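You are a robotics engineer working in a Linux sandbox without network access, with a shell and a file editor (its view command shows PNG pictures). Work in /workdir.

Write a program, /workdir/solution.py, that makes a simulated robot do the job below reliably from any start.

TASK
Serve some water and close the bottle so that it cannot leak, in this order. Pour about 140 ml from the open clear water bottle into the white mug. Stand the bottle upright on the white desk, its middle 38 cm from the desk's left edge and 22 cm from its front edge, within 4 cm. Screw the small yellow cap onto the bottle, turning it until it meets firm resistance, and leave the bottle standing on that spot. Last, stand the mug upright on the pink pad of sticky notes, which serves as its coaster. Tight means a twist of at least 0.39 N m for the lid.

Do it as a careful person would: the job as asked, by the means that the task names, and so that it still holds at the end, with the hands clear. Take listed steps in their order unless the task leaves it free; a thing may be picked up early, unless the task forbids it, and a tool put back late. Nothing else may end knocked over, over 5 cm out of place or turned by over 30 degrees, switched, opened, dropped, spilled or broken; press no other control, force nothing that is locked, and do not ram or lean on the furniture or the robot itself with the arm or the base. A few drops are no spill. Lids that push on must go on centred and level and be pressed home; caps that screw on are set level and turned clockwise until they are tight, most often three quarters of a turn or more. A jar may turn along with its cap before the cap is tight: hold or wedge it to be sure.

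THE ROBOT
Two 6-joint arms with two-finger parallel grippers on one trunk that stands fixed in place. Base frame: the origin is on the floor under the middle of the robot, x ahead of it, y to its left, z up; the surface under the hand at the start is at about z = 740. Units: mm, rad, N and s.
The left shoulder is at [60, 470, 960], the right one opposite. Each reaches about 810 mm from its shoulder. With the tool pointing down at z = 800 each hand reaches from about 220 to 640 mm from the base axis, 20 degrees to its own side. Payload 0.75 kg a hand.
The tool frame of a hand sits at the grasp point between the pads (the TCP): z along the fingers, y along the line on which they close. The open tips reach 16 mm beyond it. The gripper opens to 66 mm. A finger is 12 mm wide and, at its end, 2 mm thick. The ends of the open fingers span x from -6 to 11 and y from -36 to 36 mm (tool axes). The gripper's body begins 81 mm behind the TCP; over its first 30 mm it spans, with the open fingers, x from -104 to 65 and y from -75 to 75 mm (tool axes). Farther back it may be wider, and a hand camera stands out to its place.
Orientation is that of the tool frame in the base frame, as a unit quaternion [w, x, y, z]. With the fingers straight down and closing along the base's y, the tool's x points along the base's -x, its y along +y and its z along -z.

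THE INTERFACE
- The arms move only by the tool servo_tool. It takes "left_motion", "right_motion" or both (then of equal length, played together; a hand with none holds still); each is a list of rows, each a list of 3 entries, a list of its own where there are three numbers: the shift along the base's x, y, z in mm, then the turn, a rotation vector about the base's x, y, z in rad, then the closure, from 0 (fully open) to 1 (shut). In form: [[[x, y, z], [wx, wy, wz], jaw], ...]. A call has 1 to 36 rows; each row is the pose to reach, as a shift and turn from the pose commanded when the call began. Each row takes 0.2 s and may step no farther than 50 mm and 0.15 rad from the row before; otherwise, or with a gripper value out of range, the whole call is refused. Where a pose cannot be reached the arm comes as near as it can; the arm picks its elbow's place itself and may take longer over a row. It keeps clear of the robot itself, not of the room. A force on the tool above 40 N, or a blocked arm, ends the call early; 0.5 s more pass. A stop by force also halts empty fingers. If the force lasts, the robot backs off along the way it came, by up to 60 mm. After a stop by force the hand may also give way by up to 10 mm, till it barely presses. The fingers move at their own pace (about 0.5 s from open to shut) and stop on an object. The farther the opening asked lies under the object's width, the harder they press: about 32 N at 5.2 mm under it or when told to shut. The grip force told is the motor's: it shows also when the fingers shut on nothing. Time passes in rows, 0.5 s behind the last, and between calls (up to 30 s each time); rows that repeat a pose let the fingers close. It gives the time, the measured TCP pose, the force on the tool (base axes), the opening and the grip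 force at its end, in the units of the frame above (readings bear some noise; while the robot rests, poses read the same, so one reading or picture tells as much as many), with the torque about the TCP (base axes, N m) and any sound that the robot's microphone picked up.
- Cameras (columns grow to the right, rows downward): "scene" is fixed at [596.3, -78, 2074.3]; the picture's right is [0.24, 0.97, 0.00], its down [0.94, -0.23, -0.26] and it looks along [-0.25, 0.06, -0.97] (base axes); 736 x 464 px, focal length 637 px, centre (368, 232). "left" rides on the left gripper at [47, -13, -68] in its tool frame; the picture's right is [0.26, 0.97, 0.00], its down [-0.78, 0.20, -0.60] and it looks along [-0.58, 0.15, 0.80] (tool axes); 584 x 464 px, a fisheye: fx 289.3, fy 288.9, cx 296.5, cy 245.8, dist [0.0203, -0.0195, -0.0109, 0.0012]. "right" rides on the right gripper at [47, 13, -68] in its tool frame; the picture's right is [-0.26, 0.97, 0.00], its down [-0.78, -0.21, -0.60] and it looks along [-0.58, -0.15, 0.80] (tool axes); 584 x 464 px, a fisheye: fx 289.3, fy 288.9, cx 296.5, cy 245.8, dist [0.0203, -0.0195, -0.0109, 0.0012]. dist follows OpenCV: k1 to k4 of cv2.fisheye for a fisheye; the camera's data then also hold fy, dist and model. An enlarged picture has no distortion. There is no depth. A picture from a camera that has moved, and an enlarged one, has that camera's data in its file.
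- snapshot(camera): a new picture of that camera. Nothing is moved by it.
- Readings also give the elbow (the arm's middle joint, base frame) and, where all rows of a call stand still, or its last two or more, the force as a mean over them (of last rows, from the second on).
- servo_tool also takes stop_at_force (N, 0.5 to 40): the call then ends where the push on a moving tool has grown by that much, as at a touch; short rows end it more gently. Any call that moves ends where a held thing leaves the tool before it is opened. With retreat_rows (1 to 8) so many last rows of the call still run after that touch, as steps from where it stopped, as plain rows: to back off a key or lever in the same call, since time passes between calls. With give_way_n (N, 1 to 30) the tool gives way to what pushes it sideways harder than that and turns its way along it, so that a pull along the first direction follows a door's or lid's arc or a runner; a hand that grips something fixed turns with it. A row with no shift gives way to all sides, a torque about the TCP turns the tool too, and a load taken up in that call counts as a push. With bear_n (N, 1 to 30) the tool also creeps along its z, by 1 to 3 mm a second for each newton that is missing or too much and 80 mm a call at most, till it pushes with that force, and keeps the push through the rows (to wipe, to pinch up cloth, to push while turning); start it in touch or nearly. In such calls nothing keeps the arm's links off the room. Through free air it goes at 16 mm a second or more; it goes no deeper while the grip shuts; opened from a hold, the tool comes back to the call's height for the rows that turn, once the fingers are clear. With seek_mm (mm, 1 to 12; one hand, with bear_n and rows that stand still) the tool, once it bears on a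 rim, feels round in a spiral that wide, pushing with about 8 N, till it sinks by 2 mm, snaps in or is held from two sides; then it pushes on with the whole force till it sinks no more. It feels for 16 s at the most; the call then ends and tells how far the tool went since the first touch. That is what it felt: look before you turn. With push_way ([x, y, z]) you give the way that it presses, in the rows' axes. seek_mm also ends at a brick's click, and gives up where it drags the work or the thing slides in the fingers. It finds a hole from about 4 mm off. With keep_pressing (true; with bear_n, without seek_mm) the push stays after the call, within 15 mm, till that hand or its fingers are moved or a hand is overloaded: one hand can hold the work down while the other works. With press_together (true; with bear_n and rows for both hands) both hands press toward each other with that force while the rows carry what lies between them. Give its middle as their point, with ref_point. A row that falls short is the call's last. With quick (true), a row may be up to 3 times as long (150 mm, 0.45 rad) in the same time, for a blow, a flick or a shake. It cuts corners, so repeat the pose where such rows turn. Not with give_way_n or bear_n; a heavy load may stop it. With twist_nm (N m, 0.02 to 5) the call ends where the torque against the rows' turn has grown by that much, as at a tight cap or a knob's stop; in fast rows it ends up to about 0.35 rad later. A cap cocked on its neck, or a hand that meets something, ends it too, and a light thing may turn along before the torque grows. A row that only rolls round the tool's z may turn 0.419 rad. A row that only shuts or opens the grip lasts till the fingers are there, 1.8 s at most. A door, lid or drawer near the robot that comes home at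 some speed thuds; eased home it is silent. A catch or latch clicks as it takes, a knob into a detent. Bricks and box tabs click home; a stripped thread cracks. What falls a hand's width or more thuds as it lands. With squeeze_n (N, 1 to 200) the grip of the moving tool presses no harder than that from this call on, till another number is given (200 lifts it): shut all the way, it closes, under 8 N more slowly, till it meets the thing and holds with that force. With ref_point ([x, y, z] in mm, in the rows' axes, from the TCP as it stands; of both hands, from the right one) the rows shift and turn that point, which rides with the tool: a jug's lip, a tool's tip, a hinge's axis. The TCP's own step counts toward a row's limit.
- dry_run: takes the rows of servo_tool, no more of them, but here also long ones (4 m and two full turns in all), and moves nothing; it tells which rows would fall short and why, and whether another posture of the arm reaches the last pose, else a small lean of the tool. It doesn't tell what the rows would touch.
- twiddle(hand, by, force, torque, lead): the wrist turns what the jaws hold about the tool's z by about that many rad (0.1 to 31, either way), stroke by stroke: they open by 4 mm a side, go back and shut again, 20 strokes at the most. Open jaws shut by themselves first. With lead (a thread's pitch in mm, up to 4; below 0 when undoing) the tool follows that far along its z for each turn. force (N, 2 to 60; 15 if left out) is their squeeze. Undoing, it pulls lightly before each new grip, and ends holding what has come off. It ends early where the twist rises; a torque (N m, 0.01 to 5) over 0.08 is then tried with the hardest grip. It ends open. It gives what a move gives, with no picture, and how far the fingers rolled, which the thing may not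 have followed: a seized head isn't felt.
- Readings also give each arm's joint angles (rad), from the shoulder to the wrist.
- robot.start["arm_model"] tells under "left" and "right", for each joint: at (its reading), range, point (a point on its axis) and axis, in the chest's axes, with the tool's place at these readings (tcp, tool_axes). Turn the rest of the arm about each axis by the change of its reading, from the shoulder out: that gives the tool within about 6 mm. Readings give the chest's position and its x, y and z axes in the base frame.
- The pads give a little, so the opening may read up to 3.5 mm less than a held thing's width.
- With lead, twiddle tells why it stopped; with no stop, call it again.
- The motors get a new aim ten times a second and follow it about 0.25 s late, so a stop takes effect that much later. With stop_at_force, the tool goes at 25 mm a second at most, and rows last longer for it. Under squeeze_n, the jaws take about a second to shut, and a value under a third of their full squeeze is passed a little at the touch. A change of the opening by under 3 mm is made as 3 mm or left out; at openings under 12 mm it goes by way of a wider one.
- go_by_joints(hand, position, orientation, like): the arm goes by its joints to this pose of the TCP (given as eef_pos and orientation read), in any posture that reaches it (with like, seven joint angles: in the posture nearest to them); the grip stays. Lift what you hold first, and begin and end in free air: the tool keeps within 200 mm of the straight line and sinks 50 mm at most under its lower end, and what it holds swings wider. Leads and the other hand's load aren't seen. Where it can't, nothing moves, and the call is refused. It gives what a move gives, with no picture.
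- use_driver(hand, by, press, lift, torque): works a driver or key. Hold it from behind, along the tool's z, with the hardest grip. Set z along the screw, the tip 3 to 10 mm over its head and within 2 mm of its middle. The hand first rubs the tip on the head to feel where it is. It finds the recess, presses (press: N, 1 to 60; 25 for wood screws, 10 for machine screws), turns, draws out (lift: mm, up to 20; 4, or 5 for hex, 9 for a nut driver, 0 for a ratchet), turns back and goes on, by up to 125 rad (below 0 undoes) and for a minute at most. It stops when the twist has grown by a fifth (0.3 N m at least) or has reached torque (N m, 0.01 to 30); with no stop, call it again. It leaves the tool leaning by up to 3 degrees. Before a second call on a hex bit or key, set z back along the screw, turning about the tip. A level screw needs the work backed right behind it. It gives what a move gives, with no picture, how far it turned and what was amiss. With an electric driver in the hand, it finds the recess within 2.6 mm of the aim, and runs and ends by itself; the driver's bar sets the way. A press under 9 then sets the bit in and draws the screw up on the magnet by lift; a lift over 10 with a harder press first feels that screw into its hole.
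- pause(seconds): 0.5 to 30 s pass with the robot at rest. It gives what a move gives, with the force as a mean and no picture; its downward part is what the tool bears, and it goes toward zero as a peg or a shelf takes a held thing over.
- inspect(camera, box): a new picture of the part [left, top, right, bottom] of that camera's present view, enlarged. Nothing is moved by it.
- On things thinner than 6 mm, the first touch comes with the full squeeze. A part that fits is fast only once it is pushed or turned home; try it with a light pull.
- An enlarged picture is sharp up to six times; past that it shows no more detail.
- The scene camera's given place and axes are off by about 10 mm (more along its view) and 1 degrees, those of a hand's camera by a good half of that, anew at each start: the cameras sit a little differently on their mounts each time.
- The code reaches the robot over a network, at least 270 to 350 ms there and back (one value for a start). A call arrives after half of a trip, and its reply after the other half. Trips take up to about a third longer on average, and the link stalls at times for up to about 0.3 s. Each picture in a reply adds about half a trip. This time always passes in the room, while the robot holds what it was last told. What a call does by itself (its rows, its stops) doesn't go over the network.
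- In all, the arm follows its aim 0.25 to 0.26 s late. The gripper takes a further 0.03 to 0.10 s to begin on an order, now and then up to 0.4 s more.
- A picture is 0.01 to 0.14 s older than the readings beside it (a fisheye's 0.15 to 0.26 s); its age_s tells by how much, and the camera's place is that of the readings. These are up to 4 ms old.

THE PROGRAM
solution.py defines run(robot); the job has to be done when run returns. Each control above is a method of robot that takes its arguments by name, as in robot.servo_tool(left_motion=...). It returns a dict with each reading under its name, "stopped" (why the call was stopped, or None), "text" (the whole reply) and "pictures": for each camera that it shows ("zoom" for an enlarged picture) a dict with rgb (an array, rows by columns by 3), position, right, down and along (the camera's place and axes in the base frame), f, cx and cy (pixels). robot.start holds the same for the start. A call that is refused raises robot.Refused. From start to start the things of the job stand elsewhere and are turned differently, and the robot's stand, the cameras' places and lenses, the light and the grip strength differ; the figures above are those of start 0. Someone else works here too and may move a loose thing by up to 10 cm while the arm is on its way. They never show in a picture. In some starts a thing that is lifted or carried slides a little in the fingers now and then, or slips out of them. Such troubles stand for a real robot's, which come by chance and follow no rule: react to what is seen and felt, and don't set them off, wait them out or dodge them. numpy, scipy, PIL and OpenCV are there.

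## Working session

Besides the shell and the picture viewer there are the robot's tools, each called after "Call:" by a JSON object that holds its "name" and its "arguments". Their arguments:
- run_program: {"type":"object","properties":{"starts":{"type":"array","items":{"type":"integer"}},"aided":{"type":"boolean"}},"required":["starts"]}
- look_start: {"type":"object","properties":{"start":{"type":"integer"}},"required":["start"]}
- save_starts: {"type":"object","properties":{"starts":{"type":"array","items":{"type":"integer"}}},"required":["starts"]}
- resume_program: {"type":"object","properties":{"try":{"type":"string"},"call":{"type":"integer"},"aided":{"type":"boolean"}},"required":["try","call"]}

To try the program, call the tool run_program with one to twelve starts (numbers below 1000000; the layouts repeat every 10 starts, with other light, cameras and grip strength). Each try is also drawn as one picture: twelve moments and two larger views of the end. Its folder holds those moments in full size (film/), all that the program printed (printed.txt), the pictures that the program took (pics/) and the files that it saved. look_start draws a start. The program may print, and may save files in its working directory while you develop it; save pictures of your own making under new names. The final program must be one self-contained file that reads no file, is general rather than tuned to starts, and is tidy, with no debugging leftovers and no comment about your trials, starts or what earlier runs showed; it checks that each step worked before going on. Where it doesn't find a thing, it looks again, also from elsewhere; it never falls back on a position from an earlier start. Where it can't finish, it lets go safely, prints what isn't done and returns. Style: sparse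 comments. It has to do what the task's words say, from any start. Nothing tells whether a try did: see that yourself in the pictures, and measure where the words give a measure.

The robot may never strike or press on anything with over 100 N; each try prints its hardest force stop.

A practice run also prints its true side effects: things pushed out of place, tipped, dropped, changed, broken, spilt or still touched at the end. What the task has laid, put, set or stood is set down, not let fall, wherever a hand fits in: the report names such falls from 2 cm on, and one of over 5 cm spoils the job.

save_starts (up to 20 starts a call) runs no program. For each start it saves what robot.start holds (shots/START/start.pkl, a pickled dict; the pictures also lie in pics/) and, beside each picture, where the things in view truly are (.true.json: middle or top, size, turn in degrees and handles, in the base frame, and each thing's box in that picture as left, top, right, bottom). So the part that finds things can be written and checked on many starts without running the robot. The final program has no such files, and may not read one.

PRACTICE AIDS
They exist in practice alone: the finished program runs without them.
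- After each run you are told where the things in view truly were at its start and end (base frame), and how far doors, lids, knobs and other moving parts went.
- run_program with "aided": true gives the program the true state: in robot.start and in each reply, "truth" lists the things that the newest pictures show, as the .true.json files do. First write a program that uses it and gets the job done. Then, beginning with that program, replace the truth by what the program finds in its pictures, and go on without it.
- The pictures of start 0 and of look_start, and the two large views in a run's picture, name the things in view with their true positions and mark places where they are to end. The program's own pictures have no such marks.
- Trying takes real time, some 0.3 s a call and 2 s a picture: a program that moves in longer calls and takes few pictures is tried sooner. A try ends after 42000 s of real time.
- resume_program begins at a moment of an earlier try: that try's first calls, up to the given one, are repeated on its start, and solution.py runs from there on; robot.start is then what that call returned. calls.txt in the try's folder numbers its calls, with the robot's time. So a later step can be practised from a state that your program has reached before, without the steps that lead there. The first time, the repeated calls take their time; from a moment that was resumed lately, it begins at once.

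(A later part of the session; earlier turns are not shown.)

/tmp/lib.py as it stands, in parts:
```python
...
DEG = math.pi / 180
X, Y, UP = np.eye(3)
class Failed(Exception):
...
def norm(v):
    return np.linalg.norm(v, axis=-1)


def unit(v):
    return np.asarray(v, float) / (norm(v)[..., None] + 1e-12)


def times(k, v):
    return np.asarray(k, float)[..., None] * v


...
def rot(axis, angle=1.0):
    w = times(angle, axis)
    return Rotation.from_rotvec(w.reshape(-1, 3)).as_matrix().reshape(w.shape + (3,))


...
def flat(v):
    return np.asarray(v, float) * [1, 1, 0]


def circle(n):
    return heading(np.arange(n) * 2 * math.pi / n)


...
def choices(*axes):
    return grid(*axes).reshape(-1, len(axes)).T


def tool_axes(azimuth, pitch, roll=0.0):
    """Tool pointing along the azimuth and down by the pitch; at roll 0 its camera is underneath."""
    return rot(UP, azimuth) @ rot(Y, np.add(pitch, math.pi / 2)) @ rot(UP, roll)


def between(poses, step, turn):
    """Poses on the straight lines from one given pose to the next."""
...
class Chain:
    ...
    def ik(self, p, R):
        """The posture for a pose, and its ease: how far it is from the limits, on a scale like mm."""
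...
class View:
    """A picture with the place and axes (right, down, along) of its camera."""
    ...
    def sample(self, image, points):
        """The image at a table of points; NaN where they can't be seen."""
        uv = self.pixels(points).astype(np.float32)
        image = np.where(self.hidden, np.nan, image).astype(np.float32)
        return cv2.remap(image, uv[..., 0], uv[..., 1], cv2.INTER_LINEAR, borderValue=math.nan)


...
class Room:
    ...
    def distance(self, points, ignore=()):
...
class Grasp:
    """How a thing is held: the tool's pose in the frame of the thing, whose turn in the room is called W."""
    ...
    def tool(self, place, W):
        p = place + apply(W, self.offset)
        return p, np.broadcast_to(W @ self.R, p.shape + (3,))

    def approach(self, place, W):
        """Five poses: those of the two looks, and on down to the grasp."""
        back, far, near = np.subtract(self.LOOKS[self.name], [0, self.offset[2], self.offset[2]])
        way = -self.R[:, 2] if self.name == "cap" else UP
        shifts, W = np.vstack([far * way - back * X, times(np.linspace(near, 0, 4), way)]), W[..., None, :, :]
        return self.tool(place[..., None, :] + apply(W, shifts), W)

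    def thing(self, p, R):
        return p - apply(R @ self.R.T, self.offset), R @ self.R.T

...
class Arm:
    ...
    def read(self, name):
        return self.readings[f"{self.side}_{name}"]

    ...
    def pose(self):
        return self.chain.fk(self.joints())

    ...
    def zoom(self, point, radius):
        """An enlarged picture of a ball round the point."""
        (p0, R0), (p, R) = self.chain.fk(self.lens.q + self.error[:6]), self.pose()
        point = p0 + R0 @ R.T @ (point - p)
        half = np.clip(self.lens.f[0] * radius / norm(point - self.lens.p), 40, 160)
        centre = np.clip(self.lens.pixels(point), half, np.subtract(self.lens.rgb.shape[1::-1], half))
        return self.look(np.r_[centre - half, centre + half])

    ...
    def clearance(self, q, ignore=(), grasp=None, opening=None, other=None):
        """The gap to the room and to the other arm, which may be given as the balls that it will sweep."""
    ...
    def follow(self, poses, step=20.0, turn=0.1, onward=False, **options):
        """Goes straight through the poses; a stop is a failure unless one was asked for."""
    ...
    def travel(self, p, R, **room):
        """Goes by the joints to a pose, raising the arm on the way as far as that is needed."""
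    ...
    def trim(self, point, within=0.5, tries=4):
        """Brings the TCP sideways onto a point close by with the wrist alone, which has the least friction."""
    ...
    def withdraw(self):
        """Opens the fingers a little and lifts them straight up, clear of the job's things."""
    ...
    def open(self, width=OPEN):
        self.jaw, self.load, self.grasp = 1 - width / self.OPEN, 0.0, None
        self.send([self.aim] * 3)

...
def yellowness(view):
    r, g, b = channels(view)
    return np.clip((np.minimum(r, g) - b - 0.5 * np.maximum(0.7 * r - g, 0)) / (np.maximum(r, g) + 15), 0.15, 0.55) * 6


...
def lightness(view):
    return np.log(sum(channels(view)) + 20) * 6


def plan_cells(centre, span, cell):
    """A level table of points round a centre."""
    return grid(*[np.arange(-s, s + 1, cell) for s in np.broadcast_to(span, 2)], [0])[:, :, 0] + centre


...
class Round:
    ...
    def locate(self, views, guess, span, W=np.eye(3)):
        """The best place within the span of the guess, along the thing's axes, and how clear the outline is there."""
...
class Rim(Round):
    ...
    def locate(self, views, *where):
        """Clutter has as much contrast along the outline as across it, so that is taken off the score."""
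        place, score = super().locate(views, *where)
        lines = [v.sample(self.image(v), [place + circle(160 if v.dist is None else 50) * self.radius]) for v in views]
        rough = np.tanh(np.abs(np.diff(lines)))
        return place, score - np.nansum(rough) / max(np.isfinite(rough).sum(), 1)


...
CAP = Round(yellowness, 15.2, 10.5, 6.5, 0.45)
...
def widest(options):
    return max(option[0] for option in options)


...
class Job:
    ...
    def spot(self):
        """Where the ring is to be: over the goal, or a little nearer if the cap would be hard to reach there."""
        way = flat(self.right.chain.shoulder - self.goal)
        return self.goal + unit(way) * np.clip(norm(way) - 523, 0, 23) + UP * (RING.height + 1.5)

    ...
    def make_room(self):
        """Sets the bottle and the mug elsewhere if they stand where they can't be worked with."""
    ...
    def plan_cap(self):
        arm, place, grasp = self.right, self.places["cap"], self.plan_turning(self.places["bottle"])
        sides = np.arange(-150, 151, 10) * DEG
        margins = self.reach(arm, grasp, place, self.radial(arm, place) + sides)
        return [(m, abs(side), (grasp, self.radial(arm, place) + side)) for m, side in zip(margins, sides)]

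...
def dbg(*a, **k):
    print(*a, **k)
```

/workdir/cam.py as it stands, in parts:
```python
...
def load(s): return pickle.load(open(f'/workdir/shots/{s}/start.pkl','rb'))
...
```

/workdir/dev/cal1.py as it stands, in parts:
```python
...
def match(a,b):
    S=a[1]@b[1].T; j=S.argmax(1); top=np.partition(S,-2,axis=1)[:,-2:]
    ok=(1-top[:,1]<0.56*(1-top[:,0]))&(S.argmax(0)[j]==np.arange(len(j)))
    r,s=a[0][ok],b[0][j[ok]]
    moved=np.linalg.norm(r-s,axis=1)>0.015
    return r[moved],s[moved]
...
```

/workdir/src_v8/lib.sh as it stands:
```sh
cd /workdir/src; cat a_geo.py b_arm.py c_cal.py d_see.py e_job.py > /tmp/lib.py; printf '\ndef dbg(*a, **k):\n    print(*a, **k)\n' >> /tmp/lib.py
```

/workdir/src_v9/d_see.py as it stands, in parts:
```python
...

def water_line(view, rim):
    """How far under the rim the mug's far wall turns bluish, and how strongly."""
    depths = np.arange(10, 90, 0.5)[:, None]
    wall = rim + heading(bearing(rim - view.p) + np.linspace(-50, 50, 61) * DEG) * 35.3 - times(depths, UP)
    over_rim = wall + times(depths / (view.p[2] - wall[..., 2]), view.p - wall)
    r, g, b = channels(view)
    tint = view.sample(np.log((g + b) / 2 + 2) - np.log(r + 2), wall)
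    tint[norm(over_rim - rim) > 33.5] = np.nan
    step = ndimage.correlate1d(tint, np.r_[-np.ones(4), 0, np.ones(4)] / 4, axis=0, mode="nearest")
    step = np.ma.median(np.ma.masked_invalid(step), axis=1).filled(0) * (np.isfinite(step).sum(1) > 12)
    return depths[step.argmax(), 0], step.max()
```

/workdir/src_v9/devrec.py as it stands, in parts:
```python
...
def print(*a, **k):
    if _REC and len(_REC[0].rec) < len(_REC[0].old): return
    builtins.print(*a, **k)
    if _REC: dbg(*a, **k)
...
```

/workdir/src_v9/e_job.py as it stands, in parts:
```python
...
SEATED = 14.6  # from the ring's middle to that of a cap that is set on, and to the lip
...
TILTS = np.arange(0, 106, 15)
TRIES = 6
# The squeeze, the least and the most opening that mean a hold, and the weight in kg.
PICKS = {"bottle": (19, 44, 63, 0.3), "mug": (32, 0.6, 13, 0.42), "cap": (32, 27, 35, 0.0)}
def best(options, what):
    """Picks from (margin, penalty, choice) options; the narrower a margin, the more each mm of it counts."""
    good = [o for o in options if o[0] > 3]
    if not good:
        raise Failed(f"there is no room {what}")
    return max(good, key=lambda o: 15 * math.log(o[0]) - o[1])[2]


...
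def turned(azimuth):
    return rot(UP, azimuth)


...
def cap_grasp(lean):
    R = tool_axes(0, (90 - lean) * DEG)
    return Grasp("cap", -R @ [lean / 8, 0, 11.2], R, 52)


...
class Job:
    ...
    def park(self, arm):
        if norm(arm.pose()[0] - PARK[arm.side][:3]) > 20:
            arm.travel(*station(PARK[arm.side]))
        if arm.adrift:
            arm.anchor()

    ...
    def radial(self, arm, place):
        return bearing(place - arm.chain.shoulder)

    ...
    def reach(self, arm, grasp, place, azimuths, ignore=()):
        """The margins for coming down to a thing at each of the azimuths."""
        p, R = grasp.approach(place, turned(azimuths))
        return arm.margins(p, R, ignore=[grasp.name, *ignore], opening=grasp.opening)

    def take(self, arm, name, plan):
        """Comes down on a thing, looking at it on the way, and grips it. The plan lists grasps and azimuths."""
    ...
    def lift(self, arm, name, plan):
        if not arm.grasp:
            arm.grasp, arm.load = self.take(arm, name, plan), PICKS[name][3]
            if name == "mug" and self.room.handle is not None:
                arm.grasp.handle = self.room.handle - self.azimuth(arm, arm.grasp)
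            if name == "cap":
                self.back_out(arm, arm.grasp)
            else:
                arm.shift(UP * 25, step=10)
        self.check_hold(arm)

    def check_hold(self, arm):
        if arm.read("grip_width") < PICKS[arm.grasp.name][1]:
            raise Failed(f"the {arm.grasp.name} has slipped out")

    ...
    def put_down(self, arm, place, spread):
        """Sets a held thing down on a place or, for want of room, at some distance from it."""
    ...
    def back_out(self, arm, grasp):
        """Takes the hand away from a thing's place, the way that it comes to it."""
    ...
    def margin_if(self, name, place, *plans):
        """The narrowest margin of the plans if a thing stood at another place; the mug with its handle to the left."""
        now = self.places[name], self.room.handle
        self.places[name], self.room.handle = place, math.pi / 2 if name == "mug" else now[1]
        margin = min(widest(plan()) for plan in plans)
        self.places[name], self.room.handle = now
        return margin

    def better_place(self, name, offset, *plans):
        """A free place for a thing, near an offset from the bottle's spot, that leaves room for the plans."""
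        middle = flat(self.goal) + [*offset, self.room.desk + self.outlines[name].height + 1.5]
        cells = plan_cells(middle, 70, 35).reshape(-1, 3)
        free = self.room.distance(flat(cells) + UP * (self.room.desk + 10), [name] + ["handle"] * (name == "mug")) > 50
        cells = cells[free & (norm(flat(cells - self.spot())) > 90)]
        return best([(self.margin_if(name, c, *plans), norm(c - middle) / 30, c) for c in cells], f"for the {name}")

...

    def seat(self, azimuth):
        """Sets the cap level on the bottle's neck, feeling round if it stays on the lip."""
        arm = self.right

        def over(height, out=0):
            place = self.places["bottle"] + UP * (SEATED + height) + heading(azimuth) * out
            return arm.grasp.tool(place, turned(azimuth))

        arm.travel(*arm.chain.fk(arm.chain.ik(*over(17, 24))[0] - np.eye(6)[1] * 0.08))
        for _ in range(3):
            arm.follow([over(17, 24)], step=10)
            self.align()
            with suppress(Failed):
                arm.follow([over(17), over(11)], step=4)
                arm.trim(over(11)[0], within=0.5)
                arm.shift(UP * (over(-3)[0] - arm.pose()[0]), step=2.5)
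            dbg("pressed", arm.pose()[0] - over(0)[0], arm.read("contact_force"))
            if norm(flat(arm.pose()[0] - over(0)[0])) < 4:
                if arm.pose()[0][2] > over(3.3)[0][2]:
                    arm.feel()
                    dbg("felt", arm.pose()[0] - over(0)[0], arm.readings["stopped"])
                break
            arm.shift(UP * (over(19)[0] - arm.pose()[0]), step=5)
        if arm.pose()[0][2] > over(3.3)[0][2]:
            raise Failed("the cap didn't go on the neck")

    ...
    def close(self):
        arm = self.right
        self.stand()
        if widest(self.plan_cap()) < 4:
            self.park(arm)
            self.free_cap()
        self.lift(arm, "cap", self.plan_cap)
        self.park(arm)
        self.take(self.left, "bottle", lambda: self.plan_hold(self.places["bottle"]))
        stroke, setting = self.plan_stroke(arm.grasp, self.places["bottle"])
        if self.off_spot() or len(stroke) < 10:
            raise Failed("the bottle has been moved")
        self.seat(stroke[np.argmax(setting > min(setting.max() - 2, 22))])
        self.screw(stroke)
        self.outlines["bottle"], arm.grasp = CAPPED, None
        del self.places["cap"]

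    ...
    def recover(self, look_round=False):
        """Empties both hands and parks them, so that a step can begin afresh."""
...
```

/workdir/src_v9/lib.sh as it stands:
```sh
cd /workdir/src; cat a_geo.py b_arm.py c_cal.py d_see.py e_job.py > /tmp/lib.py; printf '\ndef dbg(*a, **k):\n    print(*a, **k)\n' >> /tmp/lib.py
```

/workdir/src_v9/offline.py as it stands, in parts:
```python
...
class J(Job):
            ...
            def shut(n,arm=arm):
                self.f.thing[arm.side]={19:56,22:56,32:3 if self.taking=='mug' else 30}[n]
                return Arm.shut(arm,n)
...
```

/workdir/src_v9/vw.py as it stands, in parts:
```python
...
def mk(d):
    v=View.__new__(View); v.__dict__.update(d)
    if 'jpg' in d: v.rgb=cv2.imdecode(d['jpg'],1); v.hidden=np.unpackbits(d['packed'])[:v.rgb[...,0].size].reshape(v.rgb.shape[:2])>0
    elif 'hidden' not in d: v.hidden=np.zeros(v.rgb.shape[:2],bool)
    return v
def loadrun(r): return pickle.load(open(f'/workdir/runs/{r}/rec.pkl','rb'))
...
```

View /tmp/a.png

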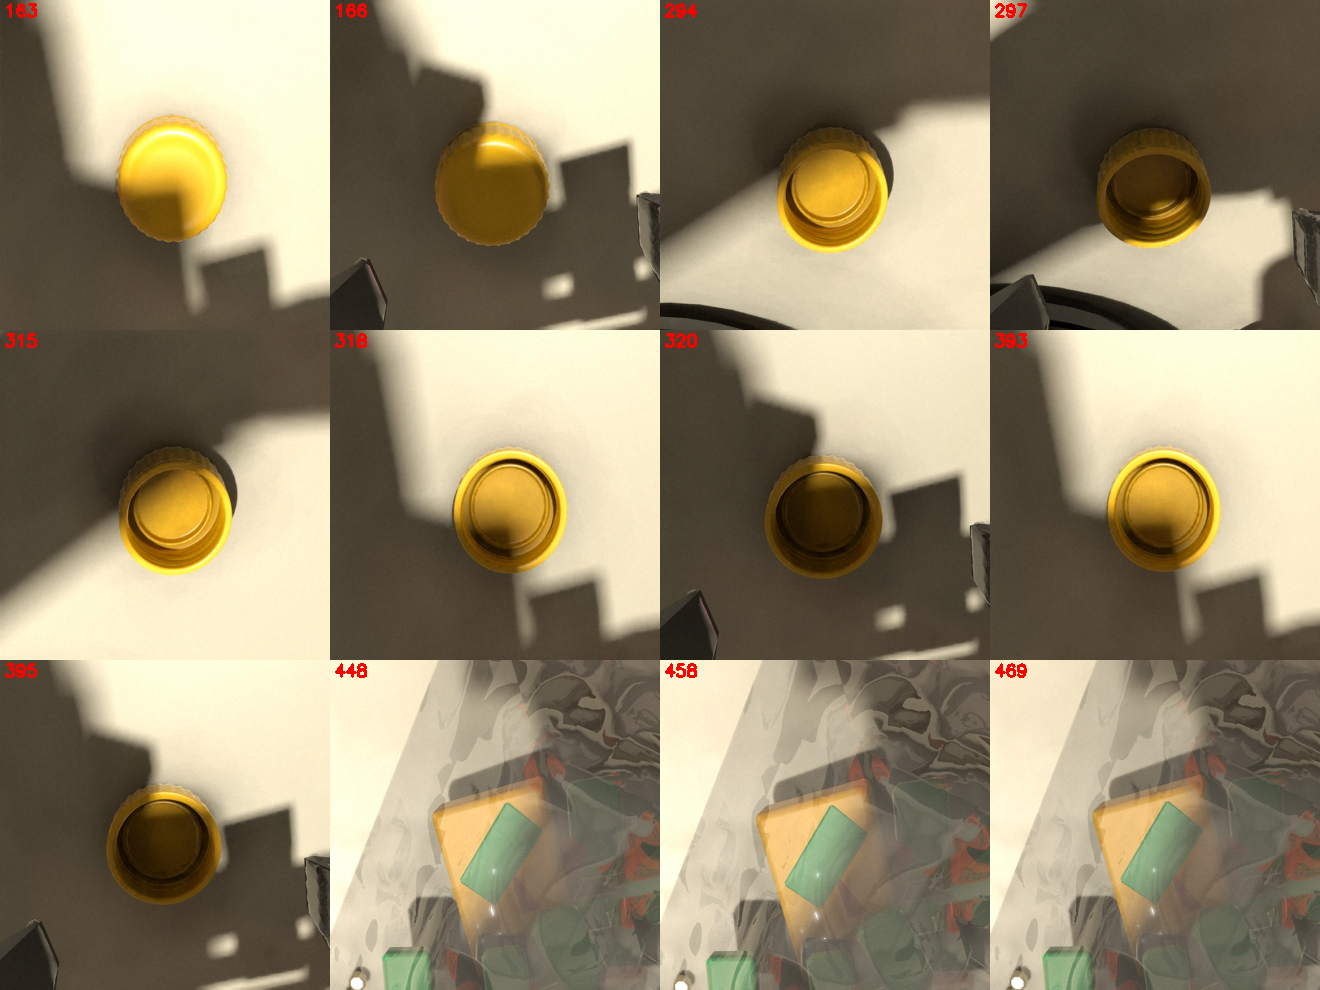

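```bash
cd /workdir; cat > /tmp/r6.py <<'E'
import sys,glob,re,os; sys.path.insert(0,'/workdir/src')
from vw import *
def hollow(view, cap):
    light = view.sample(lightness(view), cap + UP * 6 + times(np.arange(9, 14.6, 0.5)[:, None], circle(48)))
    return np.median(np.nan_to_num(light[3:] - light[:-3]).max(0))
for n in (163,166,188,242,294,297,315,318,320,339,393,395):
    f=f'/workdir/runs/041_start7351/pics/{n}_zoom.png'
    j=json.load(open(f[:-3]+'json')); j['rgb']=cv2.imread(f)[...,::-1].copy(); v=View(j)
    m=ndimage.binary_opening(yellowness(v)>2.6,iterations=8); y,x=np.argwhere(m).mean(0); ray=v.R@np.r_[([x,y]-v.c)/v.f,1]
    g=v.p+ray*(-80 if n in(188,242,339) else 745-v.p[2])/ray[2]
    c,s=CAP.locate([v],g,(10,10,12)); print(n,round(s,2),round(hollow(v,c),2))
out=[]
for f in sorted(glob.glob('/workdir/runs/0[234]*/rec.pkl')):
    r=f.split('/')[3]; t=f[:-7]+'dbg.txt'
    if int(r[:3])<27: continue
    if not os.path.exists(t): t=f[:-7]+'printed.txt'
    L=[l for l in open(t) if ' align ' in l or 'look right cap' in l]
    if not L: continue
    d=loadrun(r); V=dict(d['views'])
    for l in L:
        n=int(re.match(r'\[(\d+)',l)[1]); v=mk(V[n])
        if 'align' in l:
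            R=v.R@v.mount[1].T; g=v.p-R@v.mount[0]+R[:,2]*12; c,s=CAP.locate([v],g,(9,9,9))
        else: c,s=CAP.locate([v],np.array(re.findall(r'\[(.*?)\]',l)[1].split(),float),(2,2,0))
        if s>.5: out.append(('align' in l,round(float(hollow(v,c)),2),r,n))
for k in(0,1):
    o=sorted([x for x in out if x[0]==k],key=lambda x:-x[1]); print(k,len(o),o[:6],np.median([x[1] for x in o]))
E
python3 /tmp/r6.py; cat src/offline.py src/fake.py
```

```text
163 0.9 0.73
166 0.87 0.94
188 0.86 0.35
242 0.87 0.49
294 0.87 3.44
297 0.87 3.73
315 0.83 3.43
318 0.96 3.94
320 0.89 3.58
339 0.88 3.23
393 0.96 3.95
395 0.89 3.35
0 118 [(False, 1.74, '032_start45', 138), (False, 1.62, '029_start35', 228), (False, 1.62, '029_start35', 375), (False, 1.59, '029_start35', 89), (False, 1.41, '029_start35', 282), (False, 1.37, '029_start35', 284)] 0.67
1 32 [(True, 1.65, '038_start229', 218), (True, 1.46, '042_start41239', 183), (True, 1.12, '037_start249', 172), (True, 1.03, '038_start207', 377), (True, 0.89, '032_start39', 188), (True, 0.66, '038_start207', 332)] 0.45
import sys; sys.path.insert(0,'/workdir/src')
from vw import *
import lib
from fake import Fake
D=loadrun('019_start10'); ROOMS=pickle.load(open('/workdir/rooms.pkl','rb'))
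LENS={s:mk([v for v in D['V']['survey'] if v['side']==s][0]) for s in ('left','right')}
class F(Fake):
    def go_by_joints(self,**k): return dict(self.state,stopped=None)
class J(Job):
    def __init__(self,s,move=None,verbose=False):
        self.f=F(D['start']); self.f.thing={}
        super().__init__(self.f); T=lay(s); c,a,b,H=ROOMS[s]
        for arm in self.arms: arm.lens=LENS[arm.side]; arm.SAG=arm.SAG*0; arm.BAND=arm.BAND*0; arm.BAND_PER_NM=arm.BAND_PER_NM*0
        for arm in self.arms: self.park(arm)
        self.places.update(bottle=T['ring'],mug=T['rim'],cap=T['cap'],pad=T['pad']); self.room.handle=T['handle']
        if move: 
            self.places[move[0]]=self.places[move[0]]+move[1]
        self.goal=flat(T['cap'])+[120,60,738.5]; self.room.fill(H); self.room.desk=738.5; self.ml=0; self.tw=0
        for arm in self.arms:
            def shut(n,arm=arm):
                self.f.thing[arm.side]={19:56,22:56,32:3 if self.taking=='mug' else 30}[n]
                return Arm.shut(arm,n)
            arm.shut=shut
            def opn(width=66,arm=arm):
                self.f.thing[arm.side]=0; Arm.open(arm,width)
            arm.open=opn; arm.look=lambda *a:None
        lib.find_pad=lambda *a:None
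    def still_there(self,arm,name): return True
    def take(self,arm,name,plan):
        self.taking=name; g=Job.take(self,arm,name,plan); lib.print('take',arm.side,name); return g
    def see_pad(self): return True
    def align(self): pass
    def see_slide(self,way): self.left.travel(*self.plan_view(self.right.grasp.thing(*self.right.pose())[0]-UP*30,way,(45,55,65)))
    def find(self,arm,name): self.room.lost.discard(name)
    def gauge(self):
        if self.tipping: self.ml=max(self.ml,(self.tipping[2]-88)*22)
        return self.ml
    def twist(self):
        a=self.azimuth(self.right,self.right.grasp)
        if self.right.jaw==1 and self.last is not None: self.tw+=max(0,wrap(self.last-a))/DEG if abs(wrap(self.last-a))<1.1 and wrap(self.last-a)>0 else 0
        self.last=a
        return 0.05+max(0,self.tw-245)*0.025
    last=None
    def set_down(self,arm,place,azimuth):
        g=arm.grasp; arm.follow([g.tool(place,turned(azimuth))]); self.places[g.name]=place
        if g.name=='mug': self.room.handle=None if g.handle is None else g.handle+azimuth
        lib.print('set down',g.name,place,np.degrees(azimuth))
        arm.open(g.opening); self.back_out(arm,g)
    def screw(self,stroke):
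        self.info=f'lean {np.degrees(np.arccos(-self.right.grasp.R[2,2])):.0f} stroke {5*len(stroke)-5}'; Job.screw(self,stroke)
def trial(s,move=None,verbose=False):
    lib.print=print if verbose else (lambda *a,**k:None)
    j=J(s,move); t=time.time()
    for name in ('pour','stand','close','check_bottle','serve','check_bottle'):
        try: getattr(j,name)()
        except Failed as e:
            if verbose:
                import traceback; traceback.print_exc()
            return f'{name}: {e}'
    return f'ok {j.info} robot {j.f.state["time"]:.0f}s calls {j.f.calls} cpu {time.time()-t:.1f}'
if __name__=='__main__':
    for s in map(int,sys.argv[1:]): print(s,trial(s,verbose=len(sys.argv)==2))
import numpy as np, copy, pickle
from scipy.spatial.transform import Rotation
class Fake:
    """ideal kinematic robot for checking plans"""
    class Refused(Exception): pass
    def __init__(self, start):
        self.start = start; self.state = {k: copy.copy(v) for k, v in start.items() if k != 'pictures'}
        self.aim = {}
        for s in ('left', 'right'):
            w, x, y, z = start[s + '_orientation']
            self.aim[s] = (np.array(start[s + '_eef_pos'], float), Rotation.from_quat([x, y, z, w]))
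        self.rows = 0; self.calls = 0; self.log = []
    def servo_tool(self, **kw):
        self.calls += 1
        for s in ('left', 'right'):
            rows = kw.get(s + '_motion')
            if not rows: continue
            assert 1 <= len(rows) <= 36
            p0, R0 = self.aim[s]; last = (np.zeros(3), Rotation.identity())
            for d, w, j in rows:
                r = Rotation.from_rotvec(w)
                assert np.linalg.norm(np.array(d) - last[0]) <= 50 and (r * last[1].inv()).magnitude() <= 0.15 and 0 <= j <= 1
                last = np.array(d), r
                self.log.append((s, p0 + d, (r * R0).as_matrix()))
            self.rows += len(rows)
            self.aim[s] = p0 + last[0], last[1] * R0
            x, y, z, w = self.aim[s][1].as_quat()
            self.state[s + '_eef_pos'] = self.aim[s][0].tolist(); self.state[s + '_orientation'] = [w, x, y, z]
            self.state[s + '_grip_width'] = max(66 * (1 - j), getattr(self, 'thing', {}).get(s, 0))
            self.state['time'] += 0.2 * len(rows) + 0.85
        return dict(self.state, stopped=None, text='')
    def pause(self, seconds): return dict(self.state, stopped=None, text='')
```

```bash
cd /workdir; python3 - <<'E'
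def sub(f,a,b):
    s=open('src/'+f).read(); assert s.count(a)==1,(f,a,s.count(a)); open('src/'+f,'w').write(s.replace(a,b))
sub('d_see.py','''def water_line(''','''def hollowness(view, cap):
    """How much darker a cap is just inside its edge, as it is with its open side up."""
    light = view.sample(lightness(view), cap + UP * 6 + times(np.arange(9, 14.6, 0.5)[:, None], circle(48)))
    return np.median(np.nan_to_num(light[3:] - light[:-3]).max(0))


def water_line(''')
sub('e_job.py','''TRIES = 6
''','''ROLLS = np.arange(0, 81, 10) * DEG  # of a cap that is turned over
TRIES = 6
''')
sub('e_job.py','''    def align(self):
''','''    def upside_down(self):
        cap, W = self.right.grasp.thing(*self.right.pose())
        view = self.right.zoom(cap, 36)
        held, score = CAP.locate([view], cap, (9, 4, 9), W)
        dbg("hollow", (held - cap) @ W, round(score, 2), round(hollowness(view, held), 2))
        return score > CAP.clear and hollowness(view, held) > 2.4

    def plan_flip(self):
        """A leaning grasp from which the hand can swing over the cap till it leans the other way."""
        arm, place, grasp, azimuths = self.right, self.places["cap"], cap_grasp(48), np.arange(-180, 180, 10) * DEG
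        p, R = grasp.tool(place + UP * 5, turned(azimuths)[:, None] @ rot(Y, ROLLS))
        margins = np.minimum(self.reach(arm, grasp, place, azimuths), arm.margins(p, R, ignore=["cap"], opening=44))
        return [(m, 0, (grasp, a)) for m, a in zip(margins, azimuths)]

    def flip(self):
        """Turns the held cap over in two quarter turns on the desk, standing it on its edge in between."""
        arm = self.right
        self.put_down(arm, self.better_place("cap", (-100, -40), self.plan_flip), 20)
        first = self.take(arm, "cap", self.plan_flip)
        place, W = first.thing(*arm.pose())
        for grasp, height in ((first, 10), (Grasp("cap", -first.R @ [1, 0, 7], first.R, 44), 5)):
            if grasp is not first:
                swing = [grasp.tool(place + UP * 11, W @ rot(Y, roll)) for roll in ROLLS[::-1]]
                arm.follow(swing)
                arm.trim(swing[-1][0], within=1.2)
                arm.shut(PICKS["cap"][0])
            dbg("flip", arm.read("grip_width"))
            arm.follow([grasp.tool(place + UP * 25, W @ rot(Y, roll)) for roll in ROLLS])
            arm.follow([grasp.tool(place + UP * height, W @ rot(Y, ROLLS[-1]))], step=4)
            arm.open(44)
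        arm.withdraw()

    def align(self):
''')
sub('e_job.py','''    def seat(self, azimuth):
''','''    def seated(self):
        """Whether the cap is down on the neck. If the hand is too high for that, it may have slid down to it."""
        arm, level = self.right, self.places["bottle"][2] + SEATED + 3.3
        self.check_hold(arm)
        cap, W = arm.grasp.thing(*arm.pose())
        if cap[2] > level:
            held, score = CAP.locate([arm.zoom(cap, 36)], cap - UP * 4, (0, 1.5, 7), W)
            dbg("seated?", (held - cap) @ W, round(score, 2), held[2] - level)
            if score > CAP.clear and held[2] < cap[2] - 1.5:
                arm.grasp.offset -= (held - cap) @ W
                cap = held
        return cap[2] <= level

    def seat(self, azimuth):
''')
sub('e_job.py','''            if norm(flat(arm.pose()[0] - over(0)[0])) < 4:
                if arm.pose()[0][2] > over(3.3)[0][2]:
''','''            self.check_hold(arm)
            if norm(flat(arm.pose()[0] - over(0)[0])) < 4:
                if not self.seated():
''')
sub('e_job.py','''        if arm.pose()[0][2] > over(3.3)[0][2]:
            raise''','''        if not self.seated():
            raise''')
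sub('e_job.py','''        self.lift(arm, "cap", self.plan_cap)
        self.park(arm)
''','''        self.lift(arm, "cap", self.plan_cap)
        if self.upside_down():
            self.flip()
            self.lift(arm, "cap", self.plan_cap)
            if self.upside_down():
                raise Failed("the cap is still upside down")
        self.park(arm)
''')
sub('offline.py','''    def align(self): pass
''','''    def align(self): pass
    flips=1
    def upside_down(self): self.flips-=1; return self.flips==0
    def flip(self):
        c=self.better_place("cap", (-100, -40), self.plan_flip); print('flip at',c-flat(self.goal),round(self.margin_if("cap",c,self.plan_flip),1),round(self.margin_if("cap",c,self.plan_cap),1)); Job.flip(self)
''')
E
sh src/lib.sh; cd src; python3 offline.py 0 1 2 3 4 5 6 7 8 9
```

```text
0 close: there is no room for the cap
1 close: there is no room for the cap
2 close: there is no room for the cap
3 close: there is no room for the cap
4 close: there is no room for the cap
5 close: there is no room for the cap
6 close: there is no room for the cap
7 close: there is no room for the cap
8 close: there is no room for the cap
flip at [-170.    30.   746.5] 10.5 35.0
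9 ok lean 10 stroke 200 robot 354s calls 146 cpu 3.8
```

```bash
cd /workdir/src; cat > /tmp/r7.py <<'E'
import sys; sys.path.insert(0,'/workdir/src')
from offline import *
lib.print=lambda *a,**k:None
def plan(j,arm,lean,rolls):
    place, grasp, azimuths = j.places["cap"], cap_grasp(lean), np.arange(-180, 180, 10) * DEG
    p, R = grasp.tool(place + UP * 5, turned(azimuths)[:, None] @ rot(Y, rolls))
    return np.minimum(j.reach(arm, grasp, place, azimuths), arm.margins(p, R, ignore=["cap"], opening=44)), azimuths
for s in range(10):
    j=J(s); j.make_room(); j.places['bottle']=j.spot(); out=[]
    cells=plan_cells(flat(j.goal)+[-50,100,746.5],(140,245),35).reshape(-1,3)
    cells=cells[(j.room.distance(flat(cells)+UP*748.5,['cap'])>50)&(norm(flat(cells-j.spot()))>90)]
    for arm in j.arms:
      for lean,top in ((48,80),(42,72)):
        res=[]
        for c in cells:
            j.places['cap']=c; m,a=plan(j,arm,lean,np.linspace(0,top,9)*DEG)
            if m.max()>3: res.append((round(min(m.max(),widest(j.plan_cap()))),*(c-j.goal)[:2].round().astype(int).tolist(),round(a[m.argmax()]/DEG)))
        print(s,arm.side,lean,sorted(res)[::-1][:4])
E
python3 /tmp/r7.py
```

```text
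0 left 48 [(-72, -85, 205, 50), (-117, -50, 240, 10), (-133, -15, 240, 20), (-163, -15, 275, 0)]
0 left 42 [(4, -120, 135, -110), (-27, -120, 170, -120), (-72, -85, 205, 40), (-117, -50, 240, 10)]
0 right 48 []
0 right 42 []
1 left 48 [(-163, -15, 275, 0)]
1 left 42 [(-163, -15, 275, 0), (-180, 20, 275, -10)]
1 right 48 []
1 right 42 []
2 left 48 []
2 left 42 []
2 right 48 []
2 right 42 []
3 left 48 []
3 left 42 []
3 right 48 []
3 right 42 []
4 left 48 [(-174, 20, 275, 0), (-191, 55, 275, 0)]
4 left 42 [(-174, 20, 275, 0), (-191, 55, 275, 0)]
4 right 48 []
4 right 42 []
5 left 48 []
5 left 42 []
5 right 48 []
5 right 42 []
6 left 48 []
6 left 42 []
6 right 48 []
6 right 42 []
7 left 48 []
7 left 42 []
7 right 48 []
7 right 42 []
8 left 48 []
8 left 42 []
8 right 48 []
8 right 42 [(7, -190, -40, 90), (3, -190, -5, 100)]
9 left 48 []
9 left 42 [(10, -190, 135, -90), (7, -155, 135, -100)]
9 right 48 [(13, -190, -5, 90)]
9 right 42 [(13, -190, -5, 90), (11, -155, -5, 90), (7, -190, 30, 90), (5, -155, 30, 100)]
```

```bash
cd /workdir/src; cat > /tmp/r8.py <<'E'
import sys; sys.path.insert(0,'/workdir/src')
from offline import *
lib.print=lambda *a,**k:None
for s in (0,3,6):
    j=J(s); j.make_room(); j.places['bottle']=j.spot(); arm=j.right; print(s,j.goal,j.places['mug'])
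    for dx,dy in itertools.product((-170,-145,-120),(-20,20,60)):
        c=flat(j.goal)+[dx,dy,746.5]; j.places['cap']=c; grasp=cap_grasp(45); az=np.arange(-180,180,10)*DEG
        p,R=grasp.tool(c+UP*5,turned(az)[:,None]@rot(Y,np.linspace(0,75,4)*DEG)); p2,R2=grasp.approach(c,turned(az))
        p=np.concatenate([p2,p],1);R=np.concatenate([R2,R],1)
        q,e=arm.chain.ik(p,R); cl=arm.clearance(q,ignore=['cap'],opening=44); k=np.minimum(e,cl).min(1).argmax()
        print('  ',dx,dy,'free',j.room.distance(flat(c)[None]+UP*748.5,['cap']).round(),round(az[k]/DEG),e[k].min().round(),cl[k].round(),round(widest(j.plan_cap())))
E
python3 /tmp/r8.py
```

```text
0 [420.  -80.  738.5] [449.    32.   833.45]
   -170 -20 free [65.] 90 18.0 [ 24. -14. -17. -17. -17. -17. -17. -14. -17.] 0
   -170 20 free [65.] 90 17.0 [ 30. -14. -17. -17. -17. -17. -17. -14. -17.] 0
   -170 60 free [65.] 90 -5.0 [ 32. -14. -17. -17. -17. -17. -17. -14. -17.] 0
   -145 -20 free [90.] 80 15.0 [ 22. -12.  -8.  -6.  -4.  -4.   2.  11.  17.] 23
   -145 20 free [90.] 90 13.0 [22.  9.  8.  8.  8.  8.  8.  9.  8.] 24
   -145 60 free [90.] 100 -5.0 [15. 12. 13. 12. 14. 14. 13.  6. -2.] 20
   -120 -20 free [84.] 70 9.0 [ 20. -15. -15.  -6.   5.   5.  24.  -2. -14.] 18
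   -120 20 free [86.] 80 4.0 [22. 16. 17. 19. 21. 21.  5.  4. 10.] 24
   -120 60 free [85.] 100 -15.0 [  7. -11. -12. -12. -11. -11.   9.   8.   1.] 20
3 [ 420.  -130.   738.5] [352.    38.   833.45]
   -170 -20 free [65.] -90 -15.0 [ 32. -14. -17. -17. -17. -17. -17. -14. -17.] -2
   -170 20 free [65.] 90 17.0 [ 32. -14. -17. -17. -17. -17. -17. -14. -17.] 0
   -170 60 free [65.] 90 22.0 [ 32. -14. -17. -17. -17. -17. -17. -14. -17.] 0
   -145 -20 free [90.] 80 8.0 [ 28. -10. -10.  -6.  -4.  -4.   2.  11. -11.] 24
   -145 20 free [90.] 90 21.0 [26.  9.  8.  8.  8.  8.  8.  9. -8.] 23
   -145 60 free [60.] 110 26.0 [ 15.   2.   3.   6.  11.  11.  11.   1. -11.] 19
   -120 -20 free [90.] 130 55.0 [  5. -16. -14.  -8.  -9.  -9.  -3.  18. -16.] 21
   -120 20 free [79.] 100 32.0 [ 12.   3.  14.   9.   4.   4.   1.  17. -11.] 20
   -120 60 free [43.] -50 1.0 [ 17. -18. -15.  -7. -12. -12.  -8. -12.  -8.] 8
6 [ 420.  -130.   738.5] [370.   45.  833.5]
   -170 -20 free [65.] -90 -15.0 [ 32. -14. -17. -17. -17. -17. -17. -14. -17.] -2
   -170 20 free [65.] 90 17.0 [ 28. -14. -17. -17. -17. -17. -17. -14. -17.] 0
   -170 60 free [65.] 90 22.0 [ 32. -14. -17. -17. -17. -17. -17. -14. -17.] 0
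   -145 -20 free [90.] 80 8.0 [ 21. -18. -13.  -7.  -4.  -4.   2.  11.   9.] 24
   -145 20 free [90.] 100 30.0 [14.  6. 16. 11. 11. 14. 13.  6. -2.] 23
   -145 60 free [90.] 100 21.0 [18. 19. 18. 18. 19. 19. 13.  6. -2.] 22
   -120 -20 free [90.] 60 -8.0 [ 22. -12. -17. -10.  -5.  -5.  21.  10. -17.] 21
   -120 20 free [90.] 100 32.0 [12. -2. 10.  5.  3.  4.  1. 17. -7.] 28
   -120 60 free [95.] 100 17.0 [ 14.  -4.  -6.  -6.  -6.  -6.  10.  14. -13.] 31
```

```bash
cd /workdir/src; cat > /tmp/r9.py <<'E'
import sys; sys.path.insert(0,'/workdir/src')
from offline import *
from multiprocessing import Pool
lib.print=lambda *a,**k:None
def plan(j,arm,lean,rolls):
    place, grasp, azimuths = j.places["cap"], cap_grasp(lean), np.arange(-180, 180, 5) * DEG
    p, R = grasp.tool(place + UP * 5, turned(azimuths)[:, None] @ rot(Y, rolls))
    return np.minimum(j.reach(arm, grasp, place, azimuths), arm.margins(p, R, ignore=["cap"], opening=44)), azimuths
def one(s):
    j=J(s); j.make_room(); j.places['bottle']=j.spot(); out=[]
    cells=plan_cells(flat(j.goal)+[-130,10,746.5],70,14).reshape(-1,3)
    cells=cells[(j.room.distance(flat(cells)+UP*748.5,['cap'])>50)&(norm(flat(cells-j.spot()))>90)]
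    for lean,top in ((48,80),(52,78)):
        res=[]; t=time.time()
        for c in cells:
            j.places['cap']=c; m,a=plan(j,j.right,lean,np.linspace(0,top,9)*DEG)
            if m.max()>0: res.append((round(min(m.max(),widest(j.plan_cap()))),*(c-j.goal)[:2].round().astype(int).tolist(),round(a[m.argmax()]/DEG)))
        out.append((s,lean,sorted(res)[::-1][:3],round(time.time()-t,1)))
    return out
for o in Pool(4).map(one,range(10)): print(*o,sep='\n')
E
python3 /tmp/r9.py
```

```text
(0, 48, [(8, -144, 10, 90), (7, -144, 24, 90), (6, -130, 10, 85)], 5.7)
(0, 52, [(3, -130, 38, 80), (3, -130, 24, 80), (1, -144, 52, 90)], 5.4)
(1, 48, [(5, -144, 24, 90), (3, -144, 10, 90), (2, -130, 24, 90)], 5.4)
(1, 52, [(1, -130, 38, 80)], 4.5)
(2, 48, [], 5.8)
(2, 52, [], 5.3)
(3, 48, [], 6.3)
(3, 52, [], 6.6)
(4, 48, [], 3.8)
(4, 52, [], 4.1)
(5, 48, [], 4.3)
(5, 52, [], 4.3)
(6, 48, [(1, -130, 38, 105)], 8.6)
(6, 52, [], 5.0)
(7, 48, [(3, -144, 10, 95), (0, -144, 24, 95)], 5.0)
(7, 52, [], 4.8)
(8, 48, [(5, -186, -18, 100), (3, -200, -18, 90), (3, -200, -32, 90)], 4.3)
(8, 52, [(7, -186, -4, 100), (4, -186, 10, 105), (3, -200, -4, 90)], 3.1)
(9, 48, [(14, -172, 10, 100), (12, -186, 10, 90), (12, -186, -4, 90)], 4.7)
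(9, 52, [(15, -186, 24, 90), (15, -186, 10, 90), (14, -172, 24, 90)], 3.5)
```

```bash
cd /workdir; python3 - <<'E'
import re
def sub(f,a,b):
    s=open('src/'+f).read(); assert s.count(a)==1,(f,a,s.count(a)); open('src/'+f,'w').write(s.replace(a,b))
s=open('src/e_job.py').read()
a=s.index('    def plan_flip(self):'); b=s.index('    def align(self):')
s=s[:a]+'''    def hand_over(self, grasp):
        """Passes the cap to the left hand, which takes it from the other side and across the right one's fingers."""
        left, right, cap = self.left, self.right, np.array([330, 0, self.room.desk + 340])
        W = tool_axes(*choices(np.arange(50, 131, 10), (-20, 0, 20), np.arange(-180, 180, 20)) * DEG)
        p, R = right.grasp.approach(cap, W @ rot(unit(X + Y), math.pi))
        margins = np.minimum(right.margins(p, R, ignore=["other arm"]),
                             left.margins(*grasp.approach(cap, W), ignore=["other arm"]))
        W, p, R = best(zip(margins, np.abs(W[:, 2, 1]) * 5, zip(W, p[:, -1], R[:, -1])), "to pass the cap")
        right.travel(p, R)
        left.open(grasp.opening)
        cap = right.grasp.thing(*right.pose())[0]
        far, near = list(zip(*grasp.approach(cap, W)))[:2]
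        left.travel(*far)
        left.follow([near])
        cap, score = CAP.locate([left.zoom(cap, 45)], cap, (14, 14, 14), W)
        dbg("pass", (cap - right.grasp.thing(*right.pose())[0]) @ W, round(score, 2), W[:, 2], W[:, 1], margins.max())
        if score < CAP.clear:
            raise Failed("the cap can't be seen in the other hand")
        left.follow([grasp.tool(cap, W)], step=10)
        left.trim(grasp.tool(cap, W)[0], within=1.2)
        if left.shut(PICKS["cap"][0]) > PICKS["cap"][1]:
            left.grasp = grasp
        empty = right if left.grasp else left
        empty.open(grasp.opening)
        self.back_out(empty, grasp)
        self.park(empty)
        self.park(empty.other)

    def flip(self):
        """Sets the held cap down the other way up."""
        arm, grasp, azimuths = self.left, cap_grasp(28), np.arange(-180, 180, 5) * DEG

        def plan():
            return [(self.reach(arm, grasp, self.places["cap"], azimuths, ["other arm"]).max(),)]

        self.places["cap"] = self.better_place("cap", (-125, 20), self.plan_cap, plan)
        self.hand_over(grasp)
        if not arm.grasp:
            raise Failed("the left hand missed the cap")
        arm.travel(*grasp.tool(arm.pose()[0] - UP * 60, turned(self.radial(arm, arm.pose()[0]))))
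        self.recover()

'''+s[b:]
s=s.replace('ROLLS = np.arange(0, 81, 10) * DEG  # of a cap that is turned over\n','')
open('src/e_job.py','w').write(s)
s=open('src/offline.py').read()
s=re.sub(r"    def flip\(self\):\n.*\n","""    def hand_over(self,g):
        c=self.places['cap']; print('flip to',c-flat(self.goal),round(self.reach(self.left,g,c,np.arange(-180,180,5)*DEG,['other arm']).max()),round(widest(self.plan_cap())))
        self.left.zoom=lambda *a:None; CAP.locate=lambda v,c,*a:(c,1); lib.dbg=print; Job.hand_over(self,g); lib.dbg=lambda *a:None
""",s); open('src/offline.py','w').write(s)
E
sh src/lib.sh; cd src; python3 offline.py 0 1 2 3 4 5 6 7 8 9
```

```text
flip to [-125.    20.   746.5] 18 26
pass [0. 0. 0.] 1 [0.34 0.94 0.  ] [-0.94  0.34  0.  ] 35.0
0 ok lean 0 stroke 330 robot 341s calls 127 cpu 2.6
flip to [-125.   -15.   746.5] 19 21
pass [0. 0. 0.] 1 [0.34 0.94 0.  ] [-0.94  0.34  0.  ] 35.0
1 ok lean 0 stroke 330 robot 332s calls 127 cpu 2.7
flip to [-160.   -15.   746.5] 8 9
pass [0. 0. 0.] 1 [0.34 0.94 0.  ] [-0.94  0.34  0.  ] 35.0
2 ok lean 0 stroke 330 robot 346s calls 129 cpu 2.4
flip to [-125.   -15.   746.5] 14 26
pass [0. 0. 0.] 1 [0.34 0.94 0.  ] [-0.94  0.34  0.  ] 35.0
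3 ok lean 0 stroke 330 robot 342s calls 128 cpu 2.3
flip to [-125.   -15.   746.5] 15 21
pass [0. 0. 0.] 1 [0.5  0.87 0.  ] [-0.87  0.5   0.  ] 35.0
4 ok lean 10 stroke 190 robot 327s calls 133 cpu 2.2
flip to [-125.   -50.   746.5] 15 23
pass [0. 0. 0.] 1 [0.34 0.94 0.  ] [-0.94  0.34  0.  ] 35.0
5 ok lean 0 stroke 330 robot 336s calls 128 cpu 2.2
flip to [-125.    20.   746.5] 24 28
pass [0. 0. 0.] 1 [0.34 0.94 0.  ] [-0.94  0.34  0.  ] 35.0
6 close: there is no room to carry the cap
flip to [-125.   -15.   746.5] 19 21
pass [0. 0. 0.] 1 [0.34 0.94 0.  ] [-0.94  0.34  0.  ] 35.0
7 ok lean 0 stroke 330 robot 340s calls 127 cpu 2.8
flip to [-125.    20.   746.5] 29 31
pass [0. 0. 0.] 1 [0.47 0.81 0.34] [ 0.87 -0.5  -0.  ] 35.0
8 ok lean 18 stroke 130 robot 366s calls 142 cpu 2.1
flip to [-160.    20.   746.5] 35 35
pass [0. 0. 0.] 1 [0.5  0.87 0.  ] [-0.87  0.5   0.  ] 35.0
9 ok lean 10 stroke 200 robot 359s calls 142 cpu 3.5
```

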